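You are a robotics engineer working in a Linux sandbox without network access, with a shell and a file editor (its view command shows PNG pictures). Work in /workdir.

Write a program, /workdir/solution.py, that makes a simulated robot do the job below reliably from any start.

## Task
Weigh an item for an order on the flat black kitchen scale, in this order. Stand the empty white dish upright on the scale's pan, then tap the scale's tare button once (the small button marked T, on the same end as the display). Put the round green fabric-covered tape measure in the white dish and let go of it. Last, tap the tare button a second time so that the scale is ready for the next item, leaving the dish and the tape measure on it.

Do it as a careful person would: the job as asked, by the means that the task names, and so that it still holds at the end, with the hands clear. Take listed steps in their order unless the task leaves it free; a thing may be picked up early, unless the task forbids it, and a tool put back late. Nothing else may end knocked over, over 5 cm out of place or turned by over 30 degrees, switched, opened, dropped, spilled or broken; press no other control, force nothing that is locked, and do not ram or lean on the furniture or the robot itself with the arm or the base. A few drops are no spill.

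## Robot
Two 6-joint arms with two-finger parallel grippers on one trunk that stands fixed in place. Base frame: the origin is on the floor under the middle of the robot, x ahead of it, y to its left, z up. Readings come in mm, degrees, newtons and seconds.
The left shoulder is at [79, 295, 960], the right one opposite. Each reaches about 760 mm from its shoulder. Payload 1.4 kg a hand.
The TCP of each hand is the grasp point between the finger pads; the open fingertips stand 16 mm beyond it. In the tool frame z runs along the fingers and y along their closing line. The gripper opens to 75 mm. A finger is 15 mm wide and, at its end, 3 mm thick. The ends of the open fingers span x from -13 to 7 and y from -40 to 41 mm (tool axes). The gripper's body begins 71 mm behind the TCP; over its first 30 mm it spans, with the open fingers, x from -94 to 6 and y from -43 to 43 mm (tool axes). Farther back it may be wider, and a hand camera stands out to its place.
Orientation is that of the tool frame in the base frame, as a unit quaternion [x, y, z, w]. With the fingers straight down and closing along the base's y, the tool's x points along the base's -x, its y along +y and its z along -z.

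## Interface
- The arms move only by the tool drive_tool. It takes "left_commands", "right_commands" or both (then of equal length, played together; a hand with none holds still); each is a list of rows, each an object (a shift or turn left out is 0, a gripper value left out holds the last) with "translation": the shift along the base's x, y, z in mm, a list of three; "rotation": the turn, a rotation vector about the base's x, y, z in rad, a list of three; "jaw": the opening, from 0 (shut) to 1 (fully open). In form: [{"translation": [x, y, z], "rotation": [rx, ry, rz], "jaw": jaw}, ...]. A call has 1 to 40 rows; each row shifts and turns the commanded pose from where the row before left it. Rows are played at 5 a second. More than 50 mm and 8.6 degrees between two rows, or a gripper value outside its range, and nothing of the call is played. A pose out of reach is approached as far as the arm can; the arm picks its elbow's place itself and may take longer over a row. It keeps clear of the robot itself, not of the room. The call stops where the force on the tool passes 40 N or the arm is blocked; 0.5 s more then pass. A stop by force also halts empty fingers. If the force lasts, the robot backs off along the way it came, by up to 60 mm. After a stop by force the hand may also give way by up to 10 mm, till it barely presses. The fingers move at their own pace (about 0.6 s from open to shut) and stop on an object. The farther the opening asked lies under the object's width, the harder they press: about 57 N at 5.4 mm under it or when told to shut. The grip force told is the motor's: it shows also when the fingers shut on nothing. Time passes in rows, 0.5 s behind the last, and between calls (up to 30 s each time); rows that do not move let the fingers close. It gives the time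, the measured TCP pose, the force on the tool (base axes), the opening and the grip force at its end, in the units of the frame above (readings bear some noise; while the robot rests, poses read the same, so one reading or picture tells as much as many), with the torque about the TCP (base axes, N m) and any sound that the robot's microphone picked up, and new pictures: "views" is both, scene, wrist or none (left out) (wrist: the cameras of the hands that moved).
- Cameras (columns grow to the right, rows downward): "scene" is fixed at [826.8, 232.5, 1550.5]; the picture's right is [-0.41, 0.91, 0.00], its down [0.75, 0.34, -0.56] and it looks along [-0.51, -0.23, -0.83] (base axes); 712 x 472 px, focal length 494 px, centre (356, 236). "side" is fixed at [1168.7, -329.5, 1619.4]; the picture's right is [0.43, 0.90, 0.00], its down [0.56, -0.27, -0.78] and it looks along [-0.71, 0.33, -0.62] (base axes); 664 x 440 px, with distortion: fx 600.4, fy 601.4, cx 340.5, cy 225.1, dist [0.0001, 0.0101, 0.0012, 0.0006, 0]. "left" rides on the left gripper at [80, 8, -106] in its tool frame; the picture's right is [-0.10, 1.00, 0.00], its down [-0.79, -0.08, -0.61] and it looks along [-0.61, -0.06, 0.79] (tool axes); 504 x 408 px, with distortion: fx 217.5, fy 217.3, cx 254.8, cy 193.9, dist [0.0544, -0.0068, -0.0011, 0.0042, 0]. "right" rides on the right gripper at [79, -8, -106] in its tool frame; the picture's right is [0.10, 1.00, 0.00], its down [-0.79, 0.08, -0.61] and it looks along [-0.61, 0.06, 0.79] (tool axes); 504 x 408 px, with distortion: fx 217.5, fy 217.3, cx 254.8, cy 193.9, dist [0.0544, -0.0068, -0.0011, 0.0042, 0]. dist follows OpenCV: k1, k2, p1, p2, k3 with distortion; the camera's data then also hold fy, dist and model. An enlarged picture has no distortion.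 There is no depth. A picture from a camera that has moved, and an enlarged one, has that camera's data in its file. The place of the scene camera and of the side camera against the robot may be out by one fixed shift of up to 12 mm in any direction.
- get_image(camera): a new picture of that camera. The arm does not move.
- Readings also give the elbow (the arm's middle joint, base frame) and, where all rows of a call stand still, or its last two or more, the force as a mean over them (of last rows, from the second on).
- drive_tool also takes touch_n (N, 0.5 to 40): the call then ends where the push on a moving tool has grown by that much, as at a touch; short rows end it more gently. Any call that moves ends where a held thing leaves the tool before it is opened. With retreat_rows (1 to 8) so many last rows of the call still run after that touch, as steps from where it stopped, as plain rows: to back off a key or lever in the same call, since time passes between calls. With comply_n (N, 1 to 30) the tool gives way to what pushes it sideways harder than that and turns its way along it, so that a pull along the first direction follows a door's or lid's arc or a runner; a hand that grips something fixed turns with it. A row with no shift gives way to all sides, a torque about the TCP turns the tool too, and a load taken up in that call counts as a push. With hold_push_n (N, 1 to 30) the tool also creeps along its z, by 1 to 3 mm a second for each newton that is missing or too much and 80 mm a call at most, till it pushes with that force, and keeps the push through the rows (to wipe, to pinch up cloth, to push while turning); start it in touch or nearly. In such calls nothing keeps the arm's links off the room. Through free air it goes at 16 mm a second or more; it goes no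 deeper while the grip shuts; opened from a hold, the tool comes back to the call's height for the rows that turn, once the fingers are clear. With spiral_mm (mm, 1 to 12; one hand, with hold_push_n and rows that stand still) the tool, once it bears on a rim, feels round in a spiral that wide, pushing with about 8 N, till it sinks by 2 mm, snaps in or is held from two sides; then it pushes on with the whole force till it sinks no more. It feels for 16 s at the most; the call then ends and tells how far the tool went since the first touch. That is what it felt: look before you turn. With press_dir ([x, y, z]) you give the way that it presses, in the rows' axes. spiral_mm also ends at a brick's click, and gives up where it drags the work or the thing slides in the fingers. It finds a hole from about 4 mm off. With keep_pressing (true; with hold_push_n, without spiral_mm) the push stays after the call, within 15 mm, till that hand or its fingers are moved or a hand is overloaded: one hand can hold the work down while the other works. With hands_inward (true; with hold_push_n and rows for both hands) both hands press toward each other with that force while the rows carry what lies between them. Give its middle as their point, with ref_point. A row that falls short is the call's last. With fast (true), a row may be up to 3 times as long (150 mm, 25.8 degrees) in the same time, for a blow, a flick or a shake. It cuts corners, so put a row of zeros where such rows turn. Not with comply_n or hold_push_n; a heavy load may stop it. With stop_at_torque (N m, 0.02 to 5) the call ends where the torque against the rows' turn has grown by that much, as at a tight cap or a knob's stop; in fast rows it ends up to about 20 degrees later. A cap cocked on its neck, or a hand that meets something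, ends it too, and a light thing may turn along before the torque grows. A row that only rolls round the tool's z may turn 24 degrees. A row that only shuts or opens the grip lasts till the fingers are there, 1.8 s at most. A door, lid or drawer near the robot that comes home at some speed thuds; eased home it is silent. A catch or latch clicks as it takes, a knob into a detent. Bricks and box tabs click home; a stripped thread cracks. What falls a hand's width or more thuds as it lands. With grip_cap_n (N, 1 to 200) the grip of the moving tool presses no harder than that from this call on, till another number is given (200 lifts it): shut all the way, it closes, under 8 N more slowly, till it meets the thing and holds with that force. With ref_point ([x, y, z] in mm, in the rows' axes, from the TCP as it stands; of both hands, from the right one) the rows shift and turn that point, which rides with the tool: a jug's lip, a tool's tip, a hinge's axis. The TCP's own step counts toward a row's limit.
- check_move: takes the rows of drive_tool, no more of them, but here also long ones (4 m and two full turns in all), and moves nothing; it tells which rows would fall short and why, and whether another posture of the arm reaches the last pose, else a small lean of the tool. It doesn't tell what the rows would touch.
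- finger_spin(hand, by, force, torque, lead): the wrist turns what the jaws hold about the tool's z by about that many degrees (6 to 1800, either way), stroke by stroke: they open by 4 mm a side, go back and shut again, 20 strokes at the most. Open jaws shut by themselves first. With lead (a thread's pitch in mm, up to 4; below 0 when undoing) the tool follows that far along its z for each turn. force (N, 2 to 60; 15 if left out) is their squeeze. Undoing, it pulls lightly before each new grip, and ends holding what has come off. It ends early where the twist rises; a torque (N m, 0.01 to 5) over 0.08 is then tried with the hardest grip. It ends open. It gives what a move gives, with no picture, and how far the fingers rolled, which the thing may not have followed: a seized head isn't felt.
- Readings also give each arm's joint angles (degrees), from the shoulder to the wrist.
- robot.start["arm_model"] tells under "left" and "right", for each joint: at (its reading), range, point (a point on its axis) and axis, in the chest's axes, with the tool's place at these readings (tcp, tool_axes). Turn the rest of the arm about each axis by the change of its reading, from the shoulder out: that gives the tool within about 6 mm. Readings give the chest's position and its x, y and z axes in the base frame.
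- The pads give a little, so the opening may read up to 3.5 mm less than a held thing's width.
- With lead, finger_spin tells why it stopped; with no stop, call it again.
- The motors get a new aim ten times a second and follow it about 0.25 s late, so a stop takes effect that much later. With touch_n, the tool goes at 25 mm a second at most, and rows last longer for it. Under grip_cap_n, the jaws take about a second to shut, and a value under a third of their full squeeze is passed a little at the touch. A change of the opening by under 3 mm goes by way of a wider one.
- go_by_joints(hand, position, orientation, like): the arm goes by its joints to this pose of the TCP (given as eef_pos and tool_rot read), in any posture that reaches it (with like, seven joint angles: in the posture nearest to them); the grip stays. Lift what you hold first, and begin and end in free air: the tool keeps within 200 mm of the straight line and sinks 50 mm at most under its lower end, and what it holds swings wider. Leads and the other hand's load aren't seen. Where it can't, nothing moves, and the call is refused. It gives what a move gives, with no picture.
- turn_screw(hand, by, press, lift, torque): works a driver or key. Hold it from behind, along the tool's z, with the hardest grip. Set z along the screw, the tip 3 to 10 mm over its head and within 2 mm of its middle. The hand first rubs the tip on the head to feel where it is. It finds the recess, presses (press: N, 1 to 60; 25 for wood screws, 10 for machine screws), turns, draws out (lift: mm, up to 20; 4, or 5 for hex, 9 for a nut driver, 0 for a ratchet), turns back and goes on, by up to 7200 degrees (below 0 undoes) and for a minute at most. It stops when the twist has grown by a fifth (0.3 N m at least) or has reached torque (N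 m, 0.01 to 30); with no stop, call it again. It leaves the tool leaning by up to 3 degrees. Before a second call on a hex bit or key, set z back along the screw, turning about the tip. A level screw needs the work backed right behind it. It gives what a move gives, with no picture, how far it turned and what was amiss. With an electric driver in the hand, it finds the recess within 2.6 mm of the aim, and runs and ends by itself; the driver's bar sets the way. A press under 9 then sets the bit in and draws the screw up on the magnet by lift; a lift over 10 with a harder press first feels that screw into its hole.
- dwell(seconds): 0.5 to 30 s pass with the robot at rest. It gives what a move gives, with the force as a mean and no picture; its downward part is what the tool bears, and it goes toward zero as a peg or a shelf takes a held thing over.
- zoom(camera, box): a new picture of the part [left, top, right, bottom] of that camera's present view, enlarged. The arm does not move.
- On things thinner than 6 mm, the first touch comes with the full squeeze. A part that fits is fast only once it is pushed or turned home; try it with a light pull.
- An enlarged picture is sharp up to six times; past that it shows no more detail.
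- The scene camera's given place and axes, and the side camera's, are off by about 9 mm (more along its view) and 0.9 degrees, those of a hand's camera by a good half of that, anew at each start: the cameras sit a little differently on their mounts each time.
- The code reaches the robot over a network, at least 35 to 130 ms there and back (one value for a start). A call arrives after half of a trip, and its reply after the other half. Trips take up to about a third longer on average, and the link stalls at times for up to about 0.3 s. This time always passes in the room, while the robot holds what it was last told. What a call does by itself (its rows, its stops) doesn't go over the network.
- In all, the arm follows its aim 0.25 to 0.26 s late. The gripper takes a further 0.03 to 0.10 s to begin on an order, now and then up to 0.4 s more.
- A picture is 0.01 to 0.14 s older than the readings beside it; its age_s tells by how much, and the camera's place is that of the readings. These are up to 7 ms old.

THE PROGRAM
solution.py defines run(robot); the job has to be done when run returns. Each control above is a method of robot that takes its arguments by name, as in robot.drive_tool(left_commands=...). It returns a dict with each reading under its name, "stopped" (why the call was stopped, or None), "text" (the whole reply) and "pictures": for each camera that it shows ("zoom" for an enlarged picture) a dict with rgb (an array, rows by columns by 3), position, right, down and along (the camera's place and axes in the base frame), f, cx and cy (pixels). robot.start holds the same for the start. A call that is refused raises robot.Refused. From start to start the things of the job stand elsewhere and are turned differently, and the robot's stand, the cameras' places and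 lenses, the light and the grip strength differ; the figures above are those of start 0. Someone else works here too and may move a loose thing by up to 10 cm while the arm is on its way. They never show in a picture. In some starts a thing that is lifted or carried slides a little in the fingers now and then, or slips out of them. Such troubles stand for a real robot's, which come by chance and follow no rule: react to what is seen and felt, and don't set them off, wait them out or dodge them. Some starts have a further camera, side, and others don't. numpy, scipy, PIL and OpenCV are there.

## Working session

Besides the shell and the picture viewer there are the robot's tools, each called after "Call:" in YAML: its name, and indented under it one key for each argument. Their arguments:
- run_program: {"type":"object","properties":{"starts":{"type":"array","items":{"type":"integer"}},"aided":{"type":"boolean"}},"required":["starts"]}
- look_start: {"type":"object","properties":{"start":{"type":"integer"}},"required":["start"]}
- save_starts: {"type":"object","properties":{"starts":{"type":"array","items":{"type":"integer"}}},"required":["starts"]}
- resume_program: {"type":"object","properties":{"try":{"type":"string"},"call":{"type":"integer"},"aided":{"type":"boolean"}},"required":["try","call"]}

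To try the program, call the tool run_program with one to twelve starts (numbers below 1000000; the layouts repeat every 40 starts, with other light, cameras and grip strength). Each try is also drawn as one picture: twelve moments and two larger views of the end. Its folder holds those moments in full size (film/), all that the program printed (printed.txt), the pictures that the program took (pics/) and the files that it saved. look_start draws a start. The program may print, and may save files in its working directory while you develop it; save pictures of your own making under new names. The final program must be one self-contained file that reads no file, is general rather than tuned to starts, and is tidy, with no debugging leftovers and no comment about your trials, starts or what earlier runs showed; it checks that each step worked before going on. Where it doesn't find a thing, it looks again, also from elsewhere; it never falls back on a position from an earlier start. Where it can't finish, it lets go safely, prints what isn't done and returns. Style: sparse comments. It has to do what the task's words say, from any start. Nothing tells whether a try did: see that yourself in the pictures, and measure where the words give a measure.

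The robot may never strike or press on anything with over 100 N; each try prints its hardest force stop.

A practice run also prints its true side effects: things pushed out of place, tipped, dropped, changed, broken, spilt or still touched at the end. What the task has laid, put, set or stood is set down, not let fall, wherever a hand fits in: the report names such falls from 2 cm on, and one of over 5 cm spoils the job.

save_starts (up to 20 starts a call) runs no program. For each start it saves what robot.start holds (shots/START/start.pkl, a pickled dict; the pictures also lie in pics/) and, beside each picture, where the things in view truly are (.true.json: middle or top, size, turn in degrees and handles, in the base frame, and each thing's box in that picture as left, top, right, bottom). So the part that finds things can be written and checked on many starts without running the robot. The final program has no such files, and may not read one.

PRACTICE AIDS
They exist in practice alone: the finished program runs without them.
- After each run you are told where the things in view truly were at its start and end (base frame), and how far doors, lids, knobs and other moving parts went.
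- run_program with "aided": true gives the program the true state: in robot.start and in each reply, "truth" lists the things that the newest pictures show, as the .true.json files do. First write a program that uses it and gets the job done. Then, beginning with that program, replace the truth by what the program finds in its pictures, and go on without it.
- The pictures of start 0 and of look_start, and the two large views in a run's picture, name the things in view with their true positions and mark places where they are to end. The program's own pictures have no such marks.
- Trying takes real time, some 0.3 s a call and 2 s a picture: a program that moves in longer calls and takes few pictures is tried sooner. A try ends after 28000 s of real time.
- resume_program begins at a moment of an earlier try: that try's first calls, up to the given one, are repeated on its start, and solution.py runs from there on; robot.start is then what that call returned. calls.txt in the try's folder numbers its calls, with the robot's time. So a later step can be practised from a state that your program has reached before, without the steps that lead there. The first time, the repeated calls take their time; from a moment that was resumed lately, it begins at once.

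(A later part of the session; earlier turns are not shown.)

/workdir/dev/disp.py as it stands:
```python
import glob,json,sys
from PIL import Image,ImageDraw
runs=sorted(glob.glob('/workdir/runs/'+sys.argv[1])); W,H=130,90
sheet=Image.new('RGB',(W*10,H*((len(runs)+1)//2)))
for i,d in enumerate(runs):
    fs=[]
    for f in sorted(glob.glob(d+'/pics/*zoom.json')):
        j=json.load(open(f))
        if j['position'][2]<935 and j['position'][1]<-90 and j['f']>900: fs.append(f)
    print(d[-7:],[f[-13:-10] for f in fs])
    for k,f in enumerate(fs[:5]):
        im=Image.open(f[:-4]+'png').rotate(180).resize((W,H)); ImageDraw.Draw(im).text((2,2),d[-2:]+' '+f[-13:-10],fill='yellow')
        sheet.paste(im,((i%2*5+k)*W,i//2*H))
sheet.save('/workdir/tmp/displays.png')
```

View /workdir/tmp/displays.png

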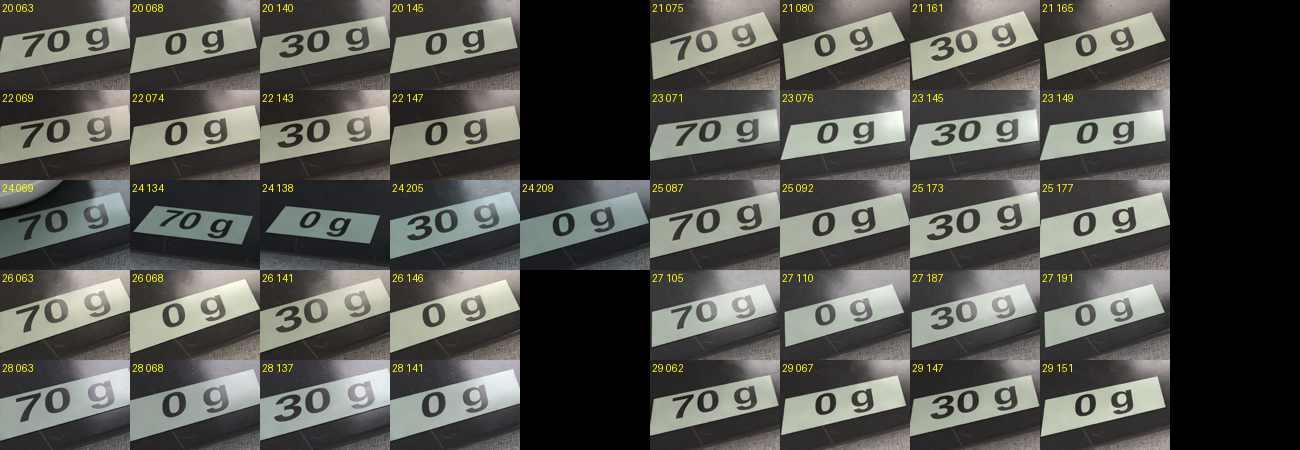

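View /workdir/tmp/retries.png

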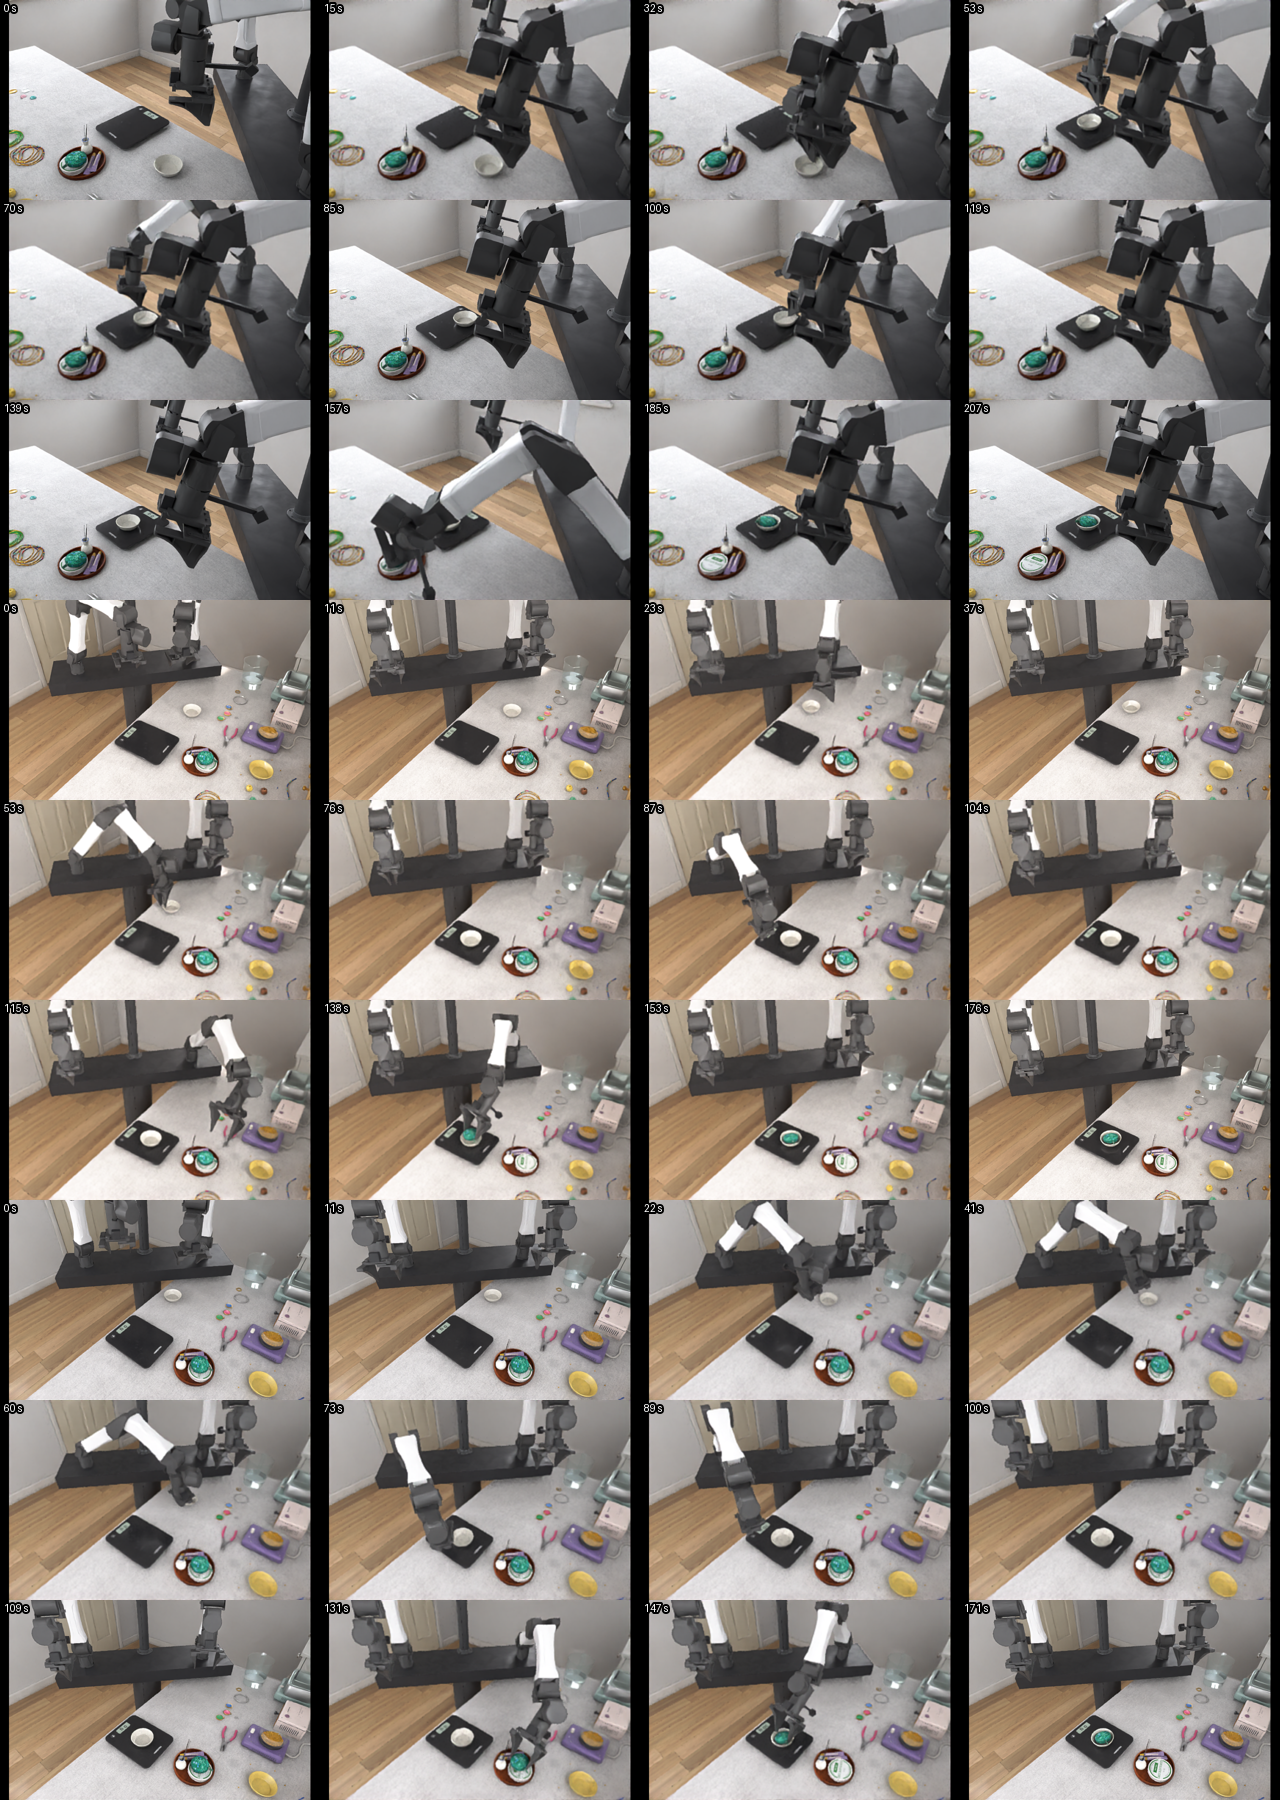

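Call:
run_program:
  starts: [30,31,32,33,34,35,36,37,38,39]

```text
start 30: the program ran to its end; ended at 139 s after 142 calls; force stops 0; side effects: none; picture: runs/020_start30/film.png
truly, at the start (base frame, mm): glazed bead dish middle [311.0, 113.0, 772.0], turned -16.0 degrees; kitchen scale pan top [515.0, 20.0, 778.0], turned -45.0 degrees; kitchen scale tare button middle [480.0, -92.0, 779.0], slid to -0.0 (shut 0.0, open 2.0); fabric covered tape measure middle [649.0, 203.0, 790.0], turned -105.0 degrees; resin pendant middle [422.0, 360.0, 763.0], turned -15.0 degrees; resin pendant middle [398.0, 402.0, 763.0], turned -40.0 degrees; resin pendant middle [356.0, 426.0, 763.0], turned -65.0 degrees; round nose pliers handle middle [521.0, 339.0, 764.0], turned to -0.0 degrees (shut 0.0, open 13.0); kitchen scale middle [502.0, 7.0, 769.0], turned -45.0 degrees; round nose pliers middle [545.0, 351.0, 764.0], turned -37.0 degrees; spinner switch middle [543.0, 436.0, 802.0], turned to -20.0 degrees (shut -20.0, open 20.0); silver bangle middle [311.0, 502.0, 763.0], turned -45.0 degrees; small glue tube middle [594.0, 193.0, 771.0], turned -4.0 degrees; long beading needle middle [628.0, 153.0, 826.0], turned -108.0 degrees; long beading needle middle [629.0, 153.0, 827.0], turned -107.0 degrees; tool drawer middle [331.0, 289.0, 641.0], slid to 0.0 (shut 0.0, open 320.0)
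truly, at the end (base frame, mm): glazed bead dish middle [516.0, 19.0, 790.0], turned -18.0 degrees; kitchen scale pan top [515.0, 20.0, 778.0], turned -45.0 degrees; kitchen scale tare button middle [480.0, -92.0, 779.0], slid to -0.0 (shut 0.0, open 2.0); fabric covered tape measure middle [515.0, 21.0, 796.0], turned -138.0 degrees; resin pendant middle [422.0, 360.0, 763.0], turned -15.0 degrees; resin pendant middle [398.0, 402.0, 763.0], turned -40.0 degrees; resin pendant middle [356.0, 426.0, 763.0], turned -65.0 degrees; round nose pliers handle middle [521.0, 339.0, 764.0], turned to -0.0 degrees (shut 0.0, open 13.0); silver bangle middle [311.0, 502.0, 763.0], turned -45.0 degrees; round nose pliers middle [545.0, 351.0, 764.0], turned -37.0 degrees; spinner switch middle [543.0, 436.0, 802.0], turned to -20.0 degrees (shut -20.0, open 20.0); brass ring middle [244.0, 520.0, 762.0], turned -45.0 degrees; tool drawer middle [331.0, 289.0, 641.0], slid to 0.0 (shut 0.0, open 320.0); small glue tube middle [594.0, 193.0, 771.0], turned -4.0 degrees; clear spinner bowl middle [594.0, 481.0, 822.0], turned -45.0 degrees; small glue tube middle [610.0, 201.0, 769.0], turned -3.0 degrees
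truly, parts that move: kitchen scale tare button slides from 0 (shut) to 2 (open) mm: -0 at the start, -0 to -0 on the way, -0 at the end; round nose pliers handle turns from 0 (shut) to 13 (open) degrees: -0 at the start, -0 to -0 on the way, -0 at the end; spinner switch turns from -20 (shut) to 20 (open) degrees: -20 at the start, -20 to -20 on the way, -20 at the end; tool drawer slides from 0 (shut) to 320 (open) mm: 0 at the start, 0 to 0 on the way, 0 at the end; tape measure rewind button slides from 0 (shut) to 1 (open) mm: -0 at the start, -0 to -0 on the way, -0 at the end; tape measure pull tab slides from 0 (shut) to 1500 (open) mm: 0 at the start, 0 to 0 on the way, 0 at the end
Done.

start 31: the program ran to its end; ended at 131 s after 134 calls; force stops 0; side effects: none; picture: runs/020_start31/film.png
truly, at the start (base frame, mm): glazed bead dish middle [272.0, 219.0, 772.0], turned -144.0 degrees; kitchen scale pan top [479.0, -15.0, 778.0], turned -45.0 degrees; kitchen scale tare button middle [445.0, -128.0, 779.0], slid to -0.0 (shut 0.0, open 2.0); fabric covered tape measure middle [614.0, 167.0, 790.0], turned -105.0 degrees; resin pendant middle [387.0, 324.0, 763.0], turned -15.0 degrees; resin pendant middle [363.0, 366.0, 763.0], turned -40.0 degrees; resin pendant middle [321.0, 390.0, 763.0], turned -65.0 degrees; round nose pliers handle middle [486.0, 304.0, 764.0], turned to -0.0 degrees (shut 0.0, open 13.0); kitchen scale middle [467.0, -28.0, 769.0], turned -45.0 degrees; round nose pliers middle [510.0, 316.0, 764.0], turned -37.0 degrees; spinner switch middle [507.0, 400.0, 802.0], turned to -20.0 degrees (shut -20.0, open 20.0); silver bangle middle [276.0, 467.0, 763.0], turned -45.0 degrees; small glue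 tube middle [559.0, 157.0, 771.0], turned -4.0 degrees; long beading needle middle [591.0, 117.0, 826.0], turned -108.0 degrees; long beading needle middle [592.0, 118.0, 826.0], turned -108.0 degrees; long beading needle middle [593.0, 117.0, 827.0], turned -107.0 degrees
truly, at the end (base frame, mm): glazed bead dish middle [480.0, -17.0, 790.0], turned -105.0 degrees; kitchen scale pan top [479.0, -15.0, 778.0], turned -45.0 degrees; kitchen scale tare button middle [445.0, -128.0, 779.0], slid to -0.0 (shut 0.0, open 2.0); fabric covered tape measure middle [479.0, -17.0, 796.0], turned -141.0 degrees; resin pendant middle [387.0, 324.0, 763.0], turned -15.0 degrees; resin pendant middle [363.0, 366.0, 763.0], turned -40.0 degrees; resin pendant middle [321.0, 390.0, 763.0], turned -65.0 degrees; round nose pliers handle middle [486.0, 304.0, 764.0], turned to -0.0 degrees (shut 0.0, open 13.0); spinner switch middle [507.0, 400.0, 802.0], turned to -20.0 degrees (shut -20.0, open 20.0); round nose pliers middle [510.0, 316.0, 764.0], turned -37.0 degrees; silver bangle middle [276.0, 467.0, 763.0], turned -45.0 degrees; brass ring middle [208.0, 484.0, 762.0], turned -45.0 degrees; clear spinner bowl middle [558.0, 446.0, 822.0], turned -45.0 degrees; spinner turntable middle [558.0, 446.0, 801.0], turned to 0.0 degrees (shut 0.0, open 360.0); electric bead spinner middle [549.0, 436.0, 778.0], turned -45.0 degrees; curing lamp start button middle [473.0, 551.0, 827.0], slid to -0.0 (shut 0.0, open 2.0)
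truly, parts that move: kitchen scale tare button slides from 0 (shut) to 2 (open) mm: -0 at the start, -0 to -0 on the way, -0 at the end; round nose pliers handle turns from 0 (shut) to 13 (open) degrees: -0 at the start, -0 to -0 on the way, -0 at the end; spinner switch turns from -20 (shut) to 20 (open) degrees: -20 at the start, -20 to -20 on the way, -20 at the end; spinner turntable turns from 0 (shut) to 360 (open) degrees: 0 at the start, 0 to 0 on the way, 0 at the end; curing lamp start button slides from 0 (shut) to 2 (open) mm: -0 at the start, -0 to -0 on the way, -0 at the end; tool drawer slides from 0 (shut) to 320 (open) mm: 0 at the start, 0 to 0 on the way, 0 at the end; tape measure rewind button slides from 0 (shut) to 1 (open) mm: -0 at the start, -0 to -0 on the way, -0 at the end; tape measure pull tab slides from 0 (shut) to 1500 (open) mm: 0 at the start, 0 to 0 on the way, 0 at the end
Done.

start 32: the program ran to its end; ended at 141 s after 140 calls; force stops 0; side effects: none; picture: runs/020_start32/film.png
truly, at the start (base frame, mm): glazed bead dish middle [370.0, 39.0, 772.0], turned 39.0 degrees; kitchen scale pan top [550.0, -16.0, 778.0], turned -45.0 degrees; kitchen scale tare button middle [515.0, -128.0, 779.0], slid to -0.0 (shut 0.0, open 2.0); fabric covered tape measure middle [685.0, 167.0, 790.0], turned -105.0 degrees; kitchen scale middle [537.0, -28.0, 769.0], turned -45.0 degrees; resin pendant middle [458.0, 324.0, 763.0], turned -15.0 degrees; resin pendant middle [433.0, 366.0, 763.0], turned -40.0 degrees; resin pendant middle [392.0, 390.0, 763.0], turned -65.0 degrees; tool drawer middle [367.0, 254.0, 641.0], slid to 0.0 (shut 0.0, open 320.0); round nose pliers handle middle [557.0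, 303.0, 764.0], turned to -0.0 degrees (shut 0.0, open 13.0); glue tube cap middle [627.0, 120.0, 770.0], turned -4.0 degrees; small glue tube middle [630.0, 157.0, 771.0], turned -4.0 degrees; long beading needle middle [662.0, 117.0, 826.0], turned -108.0 degrees; long beading needle middle [663.0, 117.0, 826.0], turned -108.0 degrees; long beading needle middle [664.0, 117.0, 827.0], turned -107.0 degrees; long beading needle middle [667.0, 118.0, 827.0], turned -108.0 degrees
truly, at the end (base frame, mm): glazed bead dish middle [551.0, -16.0, 790.0], turned 36.0 degrees; kitchen scale pan top [550.0, -16.0, 778.0], turned -45.0 degrees; kitchen scale tare button middle [515.0, -128.0, 779.0], slid to -0.0 (shut 0.0, open 2.0); fabric covered tape measure middle [551.0, -13.0, 796.0], turned -142.0 degrees; resin pendant middle [392.0, 390.0, 763.0], turned -65.0 degrees; resin pendant middle [433.0, 366.0, 763.0], turned -40.0 degrees; resin pendant middle [458.0, 324.0, 763.0], turned -15.0 degrees; silver bangle middle [346.0, 467.0, 763.0], turned -45.0 degrees; brass ring middle [279.0, 484.0, 762.0], turned -45.0 degrees; round nose pliers handle middle [557.0, 303.0, 764.0], turned to -0.0 degrees (shut 0.0, open 13.0); spinner switch middle [578.0, 400.0, 802.0], turned to -20.0 degrees (shut -20.0, open 20.0); round nose pliers middle [581.0, 316.0, 764.0], turned -37.0 degrees; measuring jug middle [226.0, 587.0, 832.0], turned 140.0 degrees; tool drawer middle [367.0, 254.0, 641.0], slid to 0.0 (shut 0.0, open 320.0); curing lamp start button middle [544.0, 551.0, 827.0], slid to -0.0 (shut 0.0, open 2.0); clear spinner bowl middle [629.0, 445.0, 822.0], turned -45.0 degrees
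truly, parts that move: kitchen scale tare button slides from 0 (shut) to 2 (open) mm: -0 at the start, -0 to -0 on the way, -0 at the end; tool drawer slides from 0 (shut) to 320 (open) mm: 0 at the start, 0 to 0 on the way, 0 at the end; round nose pliers handle turns from 0 (shut) to 13 (open) degrees: -0 at the start, -0 to -0 on the way, -0 at the end; spinner switch turns from -20 (shut) to 20 (open) degrees: -20 at the start, -20 to -20 on the way, -20 at the end; curing lamp start button slides from 0 (shut) to 2 (open) mm: -0 at the start, -0 to -0 on the way, -0 at the end; tape measure rewind button slides from 0 (shut) to 1 (open) mm: -0 at the start, -0 to -0 on the way, -0 at the end; tape measure pull tab slides from 0 (shut) to 1500 (open) mm: 0 at the start, 0 to 0 on the way, 0 at the end
Done.

start 33: the program ran to its end; ended at 126 s after 135 calls; force stops 0; side effects: none; picture: runs/020_start33/film.png
truly, at the start (base frame, mm): glazed bead dish middle [263.0, 78.0, 772.0], turned -150.0 degrees; kitchen scale pan top [515.0, -51.0, 778.0], turned -45.0 degrees; kitchen scale tare button middle [480.0, -163.0, 779.0], slid to -0.0 (shut 0.0, open 2.0); fabric covered tape measure middle [649.0, 132.0, 790.0], turned -105.0 degrees; kitchen scale middle [502.0, -64.0, 769.0], turned -45.0 degrees; resin pendant middle [422.0, 289.0, 763.0], turned -15.0 degrees; resin pendant middle [398.0, 331.0, 763.0], turned -40.0 degrees; resin pendant middle [357.0, 355.0, 763.0], turned -65.0 degrees; round nose pliers handle middle [521.0, 268.0, 764.0], turned to -0.0 degrees (shut 0.0, open 13.0); silver bangle middle [311.0, 431.0, 763.0], turned -45.0 degrees; round nose pliers middle [546.0, 280.0, 764.0], turned -37.0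 degrees; tool drawer middle [331.0, 218.0, 641.0], slid to 0.0 (shut 0.0, open 320.0); brass ring middle [244.0, 449.0, 762.0], turned -45.0 degrees; spinner switch middle [543.0, 365.0, 802.0], turned to -20.0 degrees (shut -20.0, open 20.0); small glue tube middle [594.0, 122.0, 771.0], turned -4.0 degrees; long beading needle middle [627.0, 82.0, 826.0], turned -108.0 degrees
truly, at the end (base frame, mm): glazed bead dish middle [517.0, -51.0, 790.0], turned 176.0 degrees; kitchen scale pan top [515.0, -51.0, 778.0], turned -45.0 degrees; kitchen scale tare button middle [480.0, -163.0, 779.0], slid to -0.0 (shut 0.0, open 2.0); fabric covered tape measure middle [518.0, -53.0, 796.0], turned -136.0 degrees; resin pendant middle [357.0, 355.0, 763.0], turned -65.0 degrees; resin pendant middle [398.0, 331.0, 763.0], turned -40.0 degrees; resin pendant middle [422.0, 289.0, 763.0], turned -15.0 degrees; silver bangle middle [311.0, 431.0, 763.0], turned -45.0 degrees; brass ring middle [244.0, 449.0, 762.0], turned -45.0 degrees; spinner switch middle [543.0, 365.0, 802.0], turned to -20.0 degrees (shut -20.0, open 20.0); round nose pliers handle middle [521.0, 268.0, 764.0], turned to -0.0 degrees (shut 0.0, open 13.0); round nose pliers middle [546.0, 280.0, 764.0], turned -37.0 degrees; measuring jug middle [191.0, 552.0, 832.0], turned 140.0 degrees; curing lamp start button middle [508.0, 515.0, 827.0], slid to -0.0 (shut 0.0, open 2.0); clear spinner bowl middle [594.0, 410.0, 822.0], turned -45.0 degrees; spinner turntable middle [594.0, 410.0, 801.0], turned to 0.0 degrees (shut 0.0, open 360.0)
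truly, parts that move: kitchen scale tare button slides from 0 (shut) to 2 (open) mm: -0 at the start, -0 to -0 on the way, -0 at the end; round nose pliers handle turns from 0 (shut) to 13 (open) degrees: -0 at the start, -0 to -0 on the way, -0 at the end; tool drawer slides from 0 (shut) to 320 (open) mm: 0 at the start, 0 to 0 on the way, 0 at the end; spinner switch turns from -20 (shut) to 20 (open) degrees: -20 at the start, -20 to -20 on the way, -20 at the end; curing lamp start button slides from 0 (shut) to 2 (open) mm: -0 at the start, -0 to -0 on the way, -0 at the end; spinner turntable turns from 0 (shut) to 360 (open) degrees: 0 at the start, 0 to 0 on the way, 0 at the end; tape measure rewind button slides from 0 (shut) to 1 (open) mm: -0 at the start, -0 to -0 on the way, -0 at the end; tape measure pull tab slides from 0 (shut) to 1500 (open) mm: 0 at the start, 0 to 0 on the way, 0 at the end
Done.

start 34: the program ran to its end; ended at 206 s after 196 calls; force stops 0; side effects: none; picture: runs/020_start34/film.png
truly, at the start (base frame, mm): glazed bead dish middle [375.0, 148.0, 772.0], turned -123.0 degrees; kitchen scale pan top [515.0, -51.0, 778.0], turned -45.0 degrees; kitchen scale tare button middle [480.0, -163.0, 779.0], slid to -0.0 (shut 0.0, open 2.0); fabric covered tape measure middle [649.0, 132.0, 790.0], turned -105.0 degrees; kitchen scale middle [502.0, -64.0, 769.0], turned -45.0 degrees; resin pendant middle [422.0, 289.0, 763.0], turned -15.0 degrees; resin pendant middle [398.0, 331.0, 763.0], turned -40.0 degrees; resin pendant middle [357.0, 355.0, 763.0], turned -65.0 degrees; round nose pliers handle middle [521.0, 268.0, 764.0], turned to -0.0 degrees (shut 0.0, open 13.0); silver bangle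 middle [311.0, 431.0, 763.0], turned -45.0 degrees; long beading needle middle [627.0, 82.0, 826.0], turned -108.0 degrees; glue tube cap middle [592.0, 84.0, 770.0], turned -4.0 degrees; long beading needle middle [628.0, 82.0, 826.0], turned -108.0 degrees; round nose pliers middle [546.0, 280.0, 764.0], turned -37.0 degrees; long beading needle middle [629.0, 82.0, 827.0], turned -107.0 degrees; long beading needle middle [631.0, 83.0, 827.0], turned -108.0 degrees
truly, at the end (base frame, mm): glazed bead dish middle [514.0, -50.0, 790.0], turned -122.0 degrees; kitchen scale pan top [515.0, -51.0, 778.0], turned -45.0 degrees; kitchen scale tare button middle [480.0, -163.0, 779.0], slid to -0.0 (shut 0.0, open 2.0); fabric covered tape measure middle [514.0, -50.0, 796.0], turned -141.0 degrees; resin pendant middle [357.0, 355.0, 763.0], turned -65.0 degrees; resin pendant middle [398.0, 331.0, 763.0], turned -40.0 degrees; resin pendant middle [422.0, 289.0, 763.0], turned -15.0 degrees; silver bangle middle [311.0, 431.0, 763.0], turned -45.0 degrees; brass ring middle [244.0, 449.0, 762.0], turned -45.0 degrees; spinner switch middle [543.0, 365.0, 802.0], turned to -20.0 degrees (shut -20.0, open 20.0); round nose pliers handle middle [521.0, 268.0, 764.0], turned to -0.0 degrees (shut 0.0, open 13.0); round nose pliers middle [546.0, 280.0, 764.0], turned -37.0 degrees; curing lamp start button middle [508.0, 515.0, 827.0], slid to -0.0 (shut 0.0, open 2.0); measuring jug middle [191.0, 552.0, 832.0], turned 140.0 degrees; clear spinner bowl middle [594.0, 410.0, 822.0], turned -45.0 degrees; spinner turntable middle [594.0, 410.0, 801.0], turned to 0.0 degrees (shut 0.0, open 360.0)
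truly, parts that move: kitchen scale tare button slides from 0 (shut) to 2 (open) mm: -0 at the start, -0 to -0 on the way, -0 at the end; round nose pliers handle turns from 0 (shut) to 13 (open) degrees: -0 at the start, -0 to -0 on the way, -0 at the end; spinner switch turns from -20 (shut) to 20 (open) degrees: -20 at the start, -20 to -20 on the way, -20 at the end; curing lamp start button slides from 0 (shut) to 2 (open) mm: -0 at the start, -0 to -0 on the way, -0 at the end; spinner turntable turns from 0 (shut) to 360 (open) degrees: 0 at the start, 0 to 0 on the way, 0 at the end; tool drawer slides from 0 (shut) to 320 (open) mm: 0 at the start, 0 to 0 on the way, 0 at the end; tape measure rewind button slides from 0 (shut) to 1 (open) mm: -0 at the start, -0 to -0 on the way, -0 at the end; tape measure pull tab slides from 0 (shut) to 1500 (open) mm: 0 at the start, 0 to 0.3 on the way, 0.3 at the end
Trouble: the dish has left the pan
Done.

start 35: the program ran to its end; ended at 121 s after 131 calls; force stops 0; side effects: none; picture: runs/020_start35/film.png
truly, at the start (base frame, mm): glazed bead dish middle [323.0, 121.0, 772.0], turned -79.0 degrees; kitchen scale pan top [515.0, -51.0, 778.0], turned -45.0 degrees; kitchen scale tare button middle [480.0, -163.0, 779.0], slid to -0.0 (shut 0.0, open 2.0); fabric covered tape measure middle [649.0, 132.0, 790.0], turned -105.0 degrees; resin pendant middle [422.0, 289.0, 763.0], turned -15.0 degrees; resin pendant middle [398.0, 331.0, 763.0], turned -40.0 degrees; resin pendant middle [356.0, 355.0, 763.0], turned -65.0 degrees; kitchen scale middle [502.0, -63.0, 769.0], turned -45.0 degrees; round nose pliers handle middle [521.0, 268.0, 764.0], turned to -0.0 degrees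 (shut 0.0, open 13.0); round nose pliers middle [545.0, 280.0, 764.0], turned -37.0 degrees; spinner switch middle [543.0, 365.0, 802.0], turned to -20.0 degrees (shut -20.0, open 20.0); silver bangle middle [311.0, 431.0, 763.0], turned -45.0 degrees; small glue tube middle [594.0, 122.0, 771.0], turned -4.0 degrees; tool drawer middle [331.0, 218.0, 641.0], slid to 0.0 (shut 0.0, open 320.0); brass ring middle [244.0, 449.0, 762.0], turned -45.0 degrees; glue tube cap middle [592.0, 84.0, 770.0], turned -4.0 degrees
truly, at the end (base frame, mm): glazed bead dish middle [516.0, -51.0, 790.0], turned -84.0 degrees; kitchen scale pan top [515.0, -51.0, 778.0], turned -45.0 degrees; kitchen scale tare button middle [480.0, -163.0, 779.0], slid to -0.0 (shut 0.0, open 2.0); fabric covered tape measure middle [516.0, -51.0, 796.0], turned -145.0 degrees; resin pendant middle [356.0, 355.0, 763.0], turned -65.0 degrees; resin pendant middle [398.0, 331.0, 763.0], turned -40.0 degrees; resin pendant middle [422.0, 289.0, 763.0], turned -15.0 degrees; silver bangle middle [311.0, 431.0, 763.0], turned -45.0 degrees; brass ring middle [244.0, 449.0, 762.0], turned -45.0 degrees; spinner switch middle [543.0, 365.0, 802.0], turned to -20.0 degrees (shut -20.0, open 20.0); round nose pliers handle middle [521.0, 268.0, 764.0], turned to -0.0 degrees (shut 0.0, open 13.0); round nose pliers middle [545.0, 280.0, 764.0], turned -37.0 degrees; curing lamp start button middle [508.0, 516.0, 827.0], slid to -0.0 (shut 0.0, open 2.0); measuring jug middle [191.0, 552.0, 832.0], turned 140.0 degrees; clear spinner bowl middle [594.0, 410.0, 822.0], turned -45.0 degrees; spinner turntable middle [594.0, 410.0, 801.0], turned to 0.0 degrees (shut 0.0, open 360.0)
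truly, parts that move: kitchen scale tare button slides from 0 (shut) to 2 (open) mm: -0 at the start, -0 to -0 on the way, -0 at the end; round nose pliers handle turns from 0 (shut) to 13 (open) degrees: -0 at the start, -0 to -0 on the way, -0 at the end; spinner switch turns from -20 (shut) to 20 (open) degrees: -20 at the start, -20 to -20 on the way, -20 at the end; tool drawer slides from 0 (shut) to 320 (open) mm: 0 at the start, 0 to 0 on the way, 0 at the end; curing lamp start button slides from 0 (shut) to 2 (open) mm: -0 at the start, -0 to -0 on the way, -0 at the end; spinner turntable turns from 0 (shut) to 360 (open) degrees: 0 at the start, 0 to 0 on the way, 0 at the end; tape measure rewind button slides from 0 (shut) to 1 (open) mm: -0 at the start, -0 to -0 on the way, -0 at the end; tape measure pull tab slides from 0 (shut) to 1500 (open) mm: 0 at the start, 0 to 0 on the way, 0 at the end
Done.

start 36: the program ran to its end; ended at 147 s after 158 calls; force stops 0; side effects: none; picture: runs/020_start36/film.png
truly, at the start (base frame, mm): glazed bead dish middle [241.0, 103.0, 772.0], turned -167.0 degrees; kitchen scale pan top [479.0, -16.0, 778.0], turned -45.0 degrees; kitchen scale tare button middle [445.0, -128.0, 779.0], slid to -0.0 (shut 0.0, open 2.0); fabric covered tape measure middle [614.0, 167.0, 790.0], turned -105.0 degrees; kitchen scale middle [467.0, -28.0, 769.0], turned -45.0 degrees; resin pendant middle [387.0, 324.0, 763.0], turned -15.0 degrees; resin pendant middle [363.0, 366.0, 763.0], turned -40.0 degrees; resin pendant middle [321.0, 390.0, 763.0], turned -65.0 degrees; round nose pliers handle middle [486.0, 303.0, 764.0], turned to -0.0 degrees (shut 0.0, open 13.0); long beading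 needle middle [591.0, 117.0, 826.0], turned -108.0 degrees; long beading needle middle [592.0, 117.0, 826.0], turned -108.0 degrees; long beading needle middle [593.0, 117.0, 827.0], turned -107.0 degrees; long beading needle middle [596.0, 118.0, 827.0], turned -108.0 degrees; small glue tube middle [559.0, 157.0, 771.0], turned -4.0 degrees; round nose pliers middle [510.0, 316.0, 764.0], turned -37.0 degrees; glue tube cap middle [557.0, 120.0, 770.0], turned -4.0 degrees
truly, at the end (base frame, mm): glazed bead dish middle [481.0, -16.0, 790.0], turned 162.0 degrees; kitchen scale pan top [479.0, -16.0, 778.0], turned -45.0 degrees; kitchen scale tare button middle [445.0, -128.0, 779.0], slid to -0.0 (shut 0.0, open 2.0); fabric covered tape measure middle [481.0, -14.0, 796.0], turned -135.0 degrees; resin pendant middle [387.0, 324.0, 763.0], turned -15.0 degrees; resin pendant middle [363.0, 366.0, 763.0], turned -40.0 degrees; resin pendant middle [321.0, 390.0, 763.0], turned -65.0 degrees; round nose pliers handle middle [486.0, 303.0, 764.0], turned to -0.0 degrees (shut 0.0, open 13.0); spinner switch middle [508.0, 400.0, 802.0], turned to -20.0 degrees (shut -20.0, open 20.0); round nose pliers middle [510.0, 316.0, 764.0], turned -37.0 degrees; silver bangle middle [276.0, 467.0, 763.0], turned -45.0 degrees; clear spinner bowl middle [559.0, 445.0, 822.0], turned -45.0 degrees; spinner turntable middle [559.0, 445.0, 801.0], turned to 0.0 degrees (shut 0.0, open 360.0); brass ring middle [209.0, 484.0, 762.0], turned -45.0 degrees; electric bead spinner middle [549.0, 436.0, 778.0], turned -45.0 degrees; curing lamp start button middle [473.0, 551.0, 827.0], slid to -0.0 (shut 0.0, open 2.0)
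truly, parts that move: kitchen scale tare button slides from 0 (shut) to 2 (open) mm: -0 at the start, -0 to -0 on the way, -0 at the end; round nose pliers handle turns from 0 (shut) to 13 (open) degrees: -0 at the start, -0 to -0 on the way, -0 at the end; spinner switch turns from -20 (shut) to 20 (open) degrees: -20 at the start, -20 to -20 on the way, -20 at the end; spinner turntable turns from 0 (shut) to 360 (open) degrees: 0 at the start, 0 to 0 on the way, 0 at the end; curing lamp start button slides from 0 (shut) to 2 (open) mm: -0 at the start, -0 to -0 on the way, -0 at the end; tool drawer slides from 0 (shut) to 320 (open) mm: 0 at the start, 0 to 0 on the way, 0 at the end; tape measure rewind button slides from 0 (shut) to 1 (open) mm: -0 at the start, -0 to -0 on the way, -0 at the end; tape measure pull tab slides from 0 (shut) to 1500 (open) mm: 0 at the start, 0 to 0.1 on the way, 0.1 at the end
Trouble: the dish is not where it was
Done.

start 37: the program ran to its end; ended at 146 s after 143 calls; force stops 0; side effects: none; picture: runs/020_start37/film.png
truly, at the start (base frame, mm): glazed bead dish middle [450.0, 113.0, 772.0], turned 10.0 degrees; kitchen scale pan top [550.0, -86.0, 778.0], turned -45.0 degrees; kitchen scale tare button middle [515.0, -199.0, 779.0], slid to -0.0 (shut 0.0, open 2.0); fabric covered tape measure middle [685.0, 96.0, 790.0], turned -105.0 degrees; measuring jug middle [226.0, 516.0, 832.0], turned 140.0 degrees; brass ring middle [279.0, 414.0, 762.0], turned -45.0 degrees; cleaner start button middle [345.0, 585.0, 811.0], slid to -0.0 (shut 0.0, open 2.0); silver bangle middle [346.0, 396.0, 763.0], turned -45.0 degrees; cleaner lid middle [381.0, 650.0, 870.0], turned to -0.0 degrees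 (shut 0.0, open 105.0); ultrasonic cleaner middle [373.0, 642.0, 813.0], turned -45.0 degrees; resin pendant middle [392.0, 320.0, 763.0], turned -65.0 degrees; kitchen scale middle [537.0, -99.0, 769.0], turned -45.0 degrees; curing lamp start button middle [544.0, 480.0, 827.0], slid to -0.0 (shut 0.0, open 2.0); resin pendant middle [433.0, 295.0, 763.0], turned -40.0 degrees; curing lamp drawer middle [521.0, 514.0, 774.0], slid to 0.0 (shut 0.0, open 85.0); resin curing lamp middle [534.0, 527.0, 793.0], turned -45.0 degrees
truly, at the end (base frame, mm): glazed bead dish middle [548.0, -87.0, 790.0], turned 14.0 degrees; kitchen scale pan top [550.0, -86.0, 778.0], turned -45.0 degrees; kitchen scale tare button middle [515.0, -199.0, 779.0], slid to -0.0 (shut 0.0, open 2.0); fabric covered tape measure middle [548.0, -86.0, 796.0], turned -142.0 degrees; resin pendant middle [392.0, 320.0, 763.0], turned -65.0 degrees; resin pendant middle [433.0, 295.0, 763.0], turned -40.0 degrees; silver bangle middle [346.0, 396.0, 763.0], turned -45.0 degrees; resin pendant middle [458.0, 254.0, 763.0], turned -15.0 degrees; brass ring middle [279.0, 414.0, 762.0], turned -45.0 degrees; measuring jug middle [226.0, 516.0, 832.0], turned 140.0 degrees; spinner switch middle [578.0, 330.0, 802.0], turned to -20.0 degrees (shut -20.0, open 20.0); round nose pliers handle middle [557.0, 233.0, 764.0], turned to -0.0 degrees (shut 0.0, open 13.0); curing lamp start button middle [544.0, 480.0, 827.0], slid to -0.0 (shut 0.0, open 2.0); round nose pliers middle [581.0, 245.0, 764.0], turned -37.0 degrees; clear spinner bowl middle [629.0, 375.0, 822.0], turned -45.0 degrees; cleaner start button middle [345.0, 585.0, 811.0], slid to -0.0 (shut 0.0, open 2.0)
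truly, parts that move: kitchen scale tare button slides from 0 (shut) to 2 (open) mm: -0 at the start, -0 to -0 on the way, -0 at the end; cleaner start button slides from 0 (shut) to 2 (open) mm: -0 at the start, -0 to -0 on the way, -0 at the end; cleaner lid turns from 0 (shut) to 105 (open) degrees: -0 at the start, -0 to -0 on the way, -0 at the end; curing lamp start button slides from 0 (shut) to 2 (open) mm: -0 at the start, -0 to -0 on the way, -0 at the end; curing lamp drawer slides from 0 (shut) to 85 (open) mm: 0 at the start, 0 to 0 on the way, 0 at the end; spinner switch turns from -20 (shut) to 20 (open) degrees: -20 at the start, -20 to -20 on the way, -20 at the end; round nose pliers handle turns from 0 (shut) to 13 (open) degrees: -0 at the start, -0 to -0 on the way, -0 at the end; tool drawer slides from 0 (shut) to 320 (open) mm: 0 at the start, 0 to 0 on the way, 0 at the end
Done.

start 38: the program ran to its end; ended at 149 s after 135 calls; force stops 0; side effects: none; picture: runs/020_start38/film.png
truly, at the start (base frame, mm): glazed bead dish middle [361.0, 261.0, 772.0], turned -15.0 degrees; kitchen scale pan top [515.0, 20.0, 778.0], turned -45.0 degrees; kitchen scale tare button middle [480.0, -92.0, 779.0], slid to -0.0 (shut 0.0, open 2.0); fabric covered tape measure middle [649.0, 203.0, 790.0], turned -105.0 degrees; kitchen scale middle [502.0, 7.0, 769.0], turned -45.0 degrees; resin pendant middle [422.0, 360.0, 763.0], turned -15.0 degrees; resin pendant middle [398.0, 402.0, 763.0], turned -40.0 degrees; resin pendant middle [356.0, 426.0, 763.0], turned -65.0 degrees; round nose pliers handle middle [521.0, 339.0, 764.0], turned to -0.0 degrees (shut 0.0, open 13.0); tool drawer middle [331.0, 289.0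, 641.0], slid to 0.0 (shut 0.0, open 320.0); long beading needle middle [627.0, 153.0, 826.0], turned -108.0 degrees; silver bangle middle [311.0, 502.0, 763.0], turned -45.0 degrees; long beading needle middle [628.0, 153.0, 826.0], turned -108.0 degrees; small glue tube middle [594.0, 193.0, 771.0], turned -4.0 degrees; long beading needle middle [629.0, 153.0, 827.0], turned -107.0 degrees; round nose pliers middle [545.0, 351.0, 764.0], turned -37.0 degrees
truly, at the end (base frame, mm): glazed bead dish middle [516.0, 18.0, 790.0], turned -15.0 degrees; kitchen scale pan top [515.0, 20.0, 778.0], turned -45.0 degrees; kitchen scale tare button middle [480.0, -92.0, 779.0], slid to -0.0 (shut 0.0, open 2.0); fabric covered tape measure middle [516.0, 18.0, 796.0], turned -138.0 degrees; resin pendant middle [422.0, 360.0, 763.0], turned -15.0 degrees; resin pendant middle [398.0, 402.0, 763.0], turned -40.0 degrees; resin pendant middle [356.0, 426.0, 763.0], turned -65.0 degrees; round nose pliers handle middle [521.0, 339.0, 764.0], turned to -0.0 degrees (shut 0.0, open 13.0); round nose pliers middle [545.0, 351.0, 764.0], turned -37.0 degrees; spinner switch middle [543.0, 436.0, 802.0], turned to -20.0 degrees (shut -20.0, open 20.0); silver bangle middle [311.0, 502.0, 763.0], turned -45.0 degrees; brass ring middle [244.0, 520.0, 762.0], turned -45.0 degrees; tool drawer middle [331.0, 289.0, 641.0], slid to 0.0 (shut 0.0, open 320.0); small glue tube middle [594.0, 193.0, 771.0], turned -4.0 degrees; clear spinner bowl middle [594.0, 481.0, 822.0], turned -45.0 degrees; small glue tube middle [610.0, 201.0, 769.0], turned -3.0 degrees
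truly, parts that move: kitchen scale tare button slides from 0 (shut) to 2 (open) mm: -0 at the start, -0 to -0 on the way, -0 at the end; round nose pliers handle turns from 0 (shut) to 13 (open) degrees: -0 at the start, -0 to -0 on the way, -0 at the end; tool drawer slides from 0 (shut) to 320 (open) mm: 0 at the start, 0 to 0 on the way, 0 at the end; spinner switch turns from -20 (shut) to 20 (open) degrees: -20 at the start, -20 to -20 on the way, -20 at the end; tape measure rewind button slides from 0 (shut) to 1 (open) mm: -0 at the start, -0 to -0 on the way, -0 at the end; tape measure pull tab slides from 0 (shut) to 1500 (open) mm: 0 at the start, 0 to 0 on the way, 0 at the end
Done.

start 39: the program ran to its end; ended at 156 s after 155 calls; force stops 0; side effects: none; picture: runs/020_start39/film.png
truly, at the start (base frame, mm): glazed bead dish middle [257.0, 51.0, 772.0], turned -136.0 degrees; kitchen scale pan top [515.0, -51.0, 778.0], turned -45.0 degrees; kitchen scale tare button middle [480.0, -163.0, 779.0], slid to -0.0 (shut 0.0, open 2.0); fabric covered tape measure middle [649.0, 132.0, 790.0], turned -105.0 degrees; kitchen scale middle [502.0, -63.0, 769.0], turned -45.0 degrees; resin pendant middle [422.0, 289.0, 763.0], turned -15.0 degrees; resin pendant middle [398.0, 331.0, 763.0], turned -40.0 degrees; resin pendant middle [356.0, 355.0, 763.0], turned -65.0 degrees; round nose pliers handle middle [521.0, 268.0, 764.0], turned to -0.0 degrees (shut 0.0, open 13.0); round nose pliers middle [545.0, 280.0, 764.0], turned -37.0 degrees; tool drawer middle [331.0, 218.0, 641.0], slid to 0.0 (shut 0.0, open 320.0); small glue tube middle [594.0, 122.0, 771.0], turned -4.0 degrees; long beading needle middle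 [628.0, 82.0, 826.0], turned -108.0 degrees; long beading needle middle [629.0, 82.0, 827.0], turned -107.0 degrees; glue tube cap middle [592.0, 84.0, 770.0], turned -4.0 degrees; long beading needle middle [631.0, 83.0, 827.0], turned -108.0 degrees
truly, at the end (base frame, mm): glazed bead dish middle [518.0, -50.0, 790.0], turned 178.0 degrees; kitchen scale pan top [515.0, -51.0, 778.0], turned -45.0 degrees; kitchen scale tare button middle [480.0, -163.0, 779.0], slid to -0.0 (shut 0.0, open 2.0); fabric covered tape measure middle [518.0, -48.0, 796.0], turned -144.0 degrees; resin pendant middle [356.0, 355.0, 763.0], turned -65.0 degrees; resin pendant middle [398.0, 331.0, 763.0], turned -40.0 degrees; resin pendant middle [422.0, 289.0, 763.0], turned -15.0 degrees; silver bangle middle [311.0, 431.0, 763.0], turned -45.0 degrees; spinner switch middle [543.0, 365.0, 802.0], turned to -20.0 degrees (shut -20.0, open 20.0); round nose pliers handle middle [521.0, 268.0, 764.0], turned to -0.0 degrees (shut 0.0, open 13.0); brass ring middle [244.0, 449.0, 762.0], turned -45.0 degrees; round nose pliers middle [545.0, 280.0, 764.0], turned -37.0 degrees; clear spinner bowl middle [594.0, 410.0, 822.0], turned -45.0 degrees; spinner turntable middle [594.0, 410.0, 801.0], turned to 0.0 degrees (shut 0.0, open 360.0); electric bead spinner middle [584.0, 401.0, 778.0], turned -45.0 degrees; measuring jug middle [191.0, 552.0, 832.0], turned 140.0 degrees
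truly, parts that move: kitchen scale tare button slides from 0 (shut) to 2 (open) mm: -0 at the start, -0 to -0 on the way, -0 at the end; round nose pliers handle turns from 0 (shut) to 13 (open) degrees: -0 at the start, -0 to -0 on the way, -0 at the end; tool drawer slides from 0 (shut) to 320 (open) mm: 0 at the start, 0 to 0 on the way, 0 at the end; spinner switch turns from -20 (shut) to 20 (open) degrees: -20 at the start, -20 to -20 on the way, -20 at the end; curing lamp start button slides from 0 (shut) to 2 (open) mm: -0 at the start, -0 to -0 on the way, -0 at the end; spinner turntable turns from 0 (shut) to 360 (open) degrees: 0 at the start, 0 to 0 on the way, 0 at the end; tape measure rewind button slides from 0 (shut) to 1 (open) mm: -0 at the start, -0 to -0 on the way, -0 at the end; tape measure pull tab slides from 0 (shut) to 1500 (open) mm: 0 at the start, 0 to 0.1 on the way, 0 at the end
Done.
```

```bash
cd /workdir/dev; python3 disp.py '020*'; cmp final_v1.py ../solution.py && echo same
```

```text
start30 ['067', '072', '152', '157']
start31 ['067', '072', '144', '149']
start32 ['062', '067', '151', '156']
start33 ['068', '073', '145', '149']
start34 ['064', '126', '130', '214', '218']
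start35 ['066', '071', '141', '146']
start36 ['091', '096', '170', '174']
start37 ['062', '067', '155', '159']
start38 ['073', '077', '147', '152']
start39 ['088', '093', '168', '173']
same
```

View /workdir/tmp/displays.png

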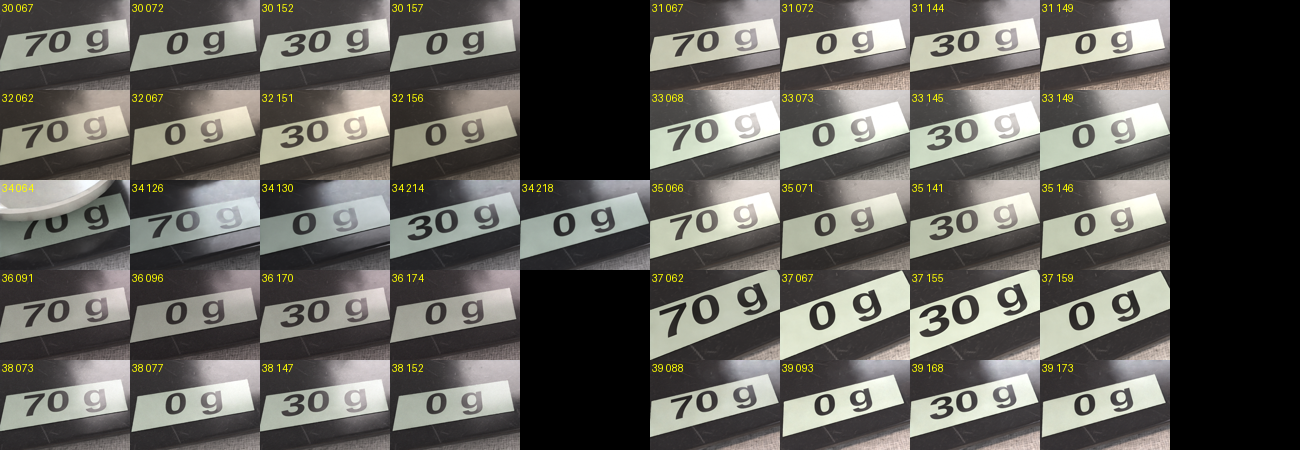

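```bash
python3 - <<'E'
from PIL import Image
s=Image.new('RGB',(1280,1200))
for i,n in enumerate((34,36)): s.paste(Image.open(f'/workdir/runs/020_start{n}/film.png').crop((0,0,1280,600)),(0,600*i))
s.save('/workdir/tmp/retries2.png')
E
```

```text
(no output)
```

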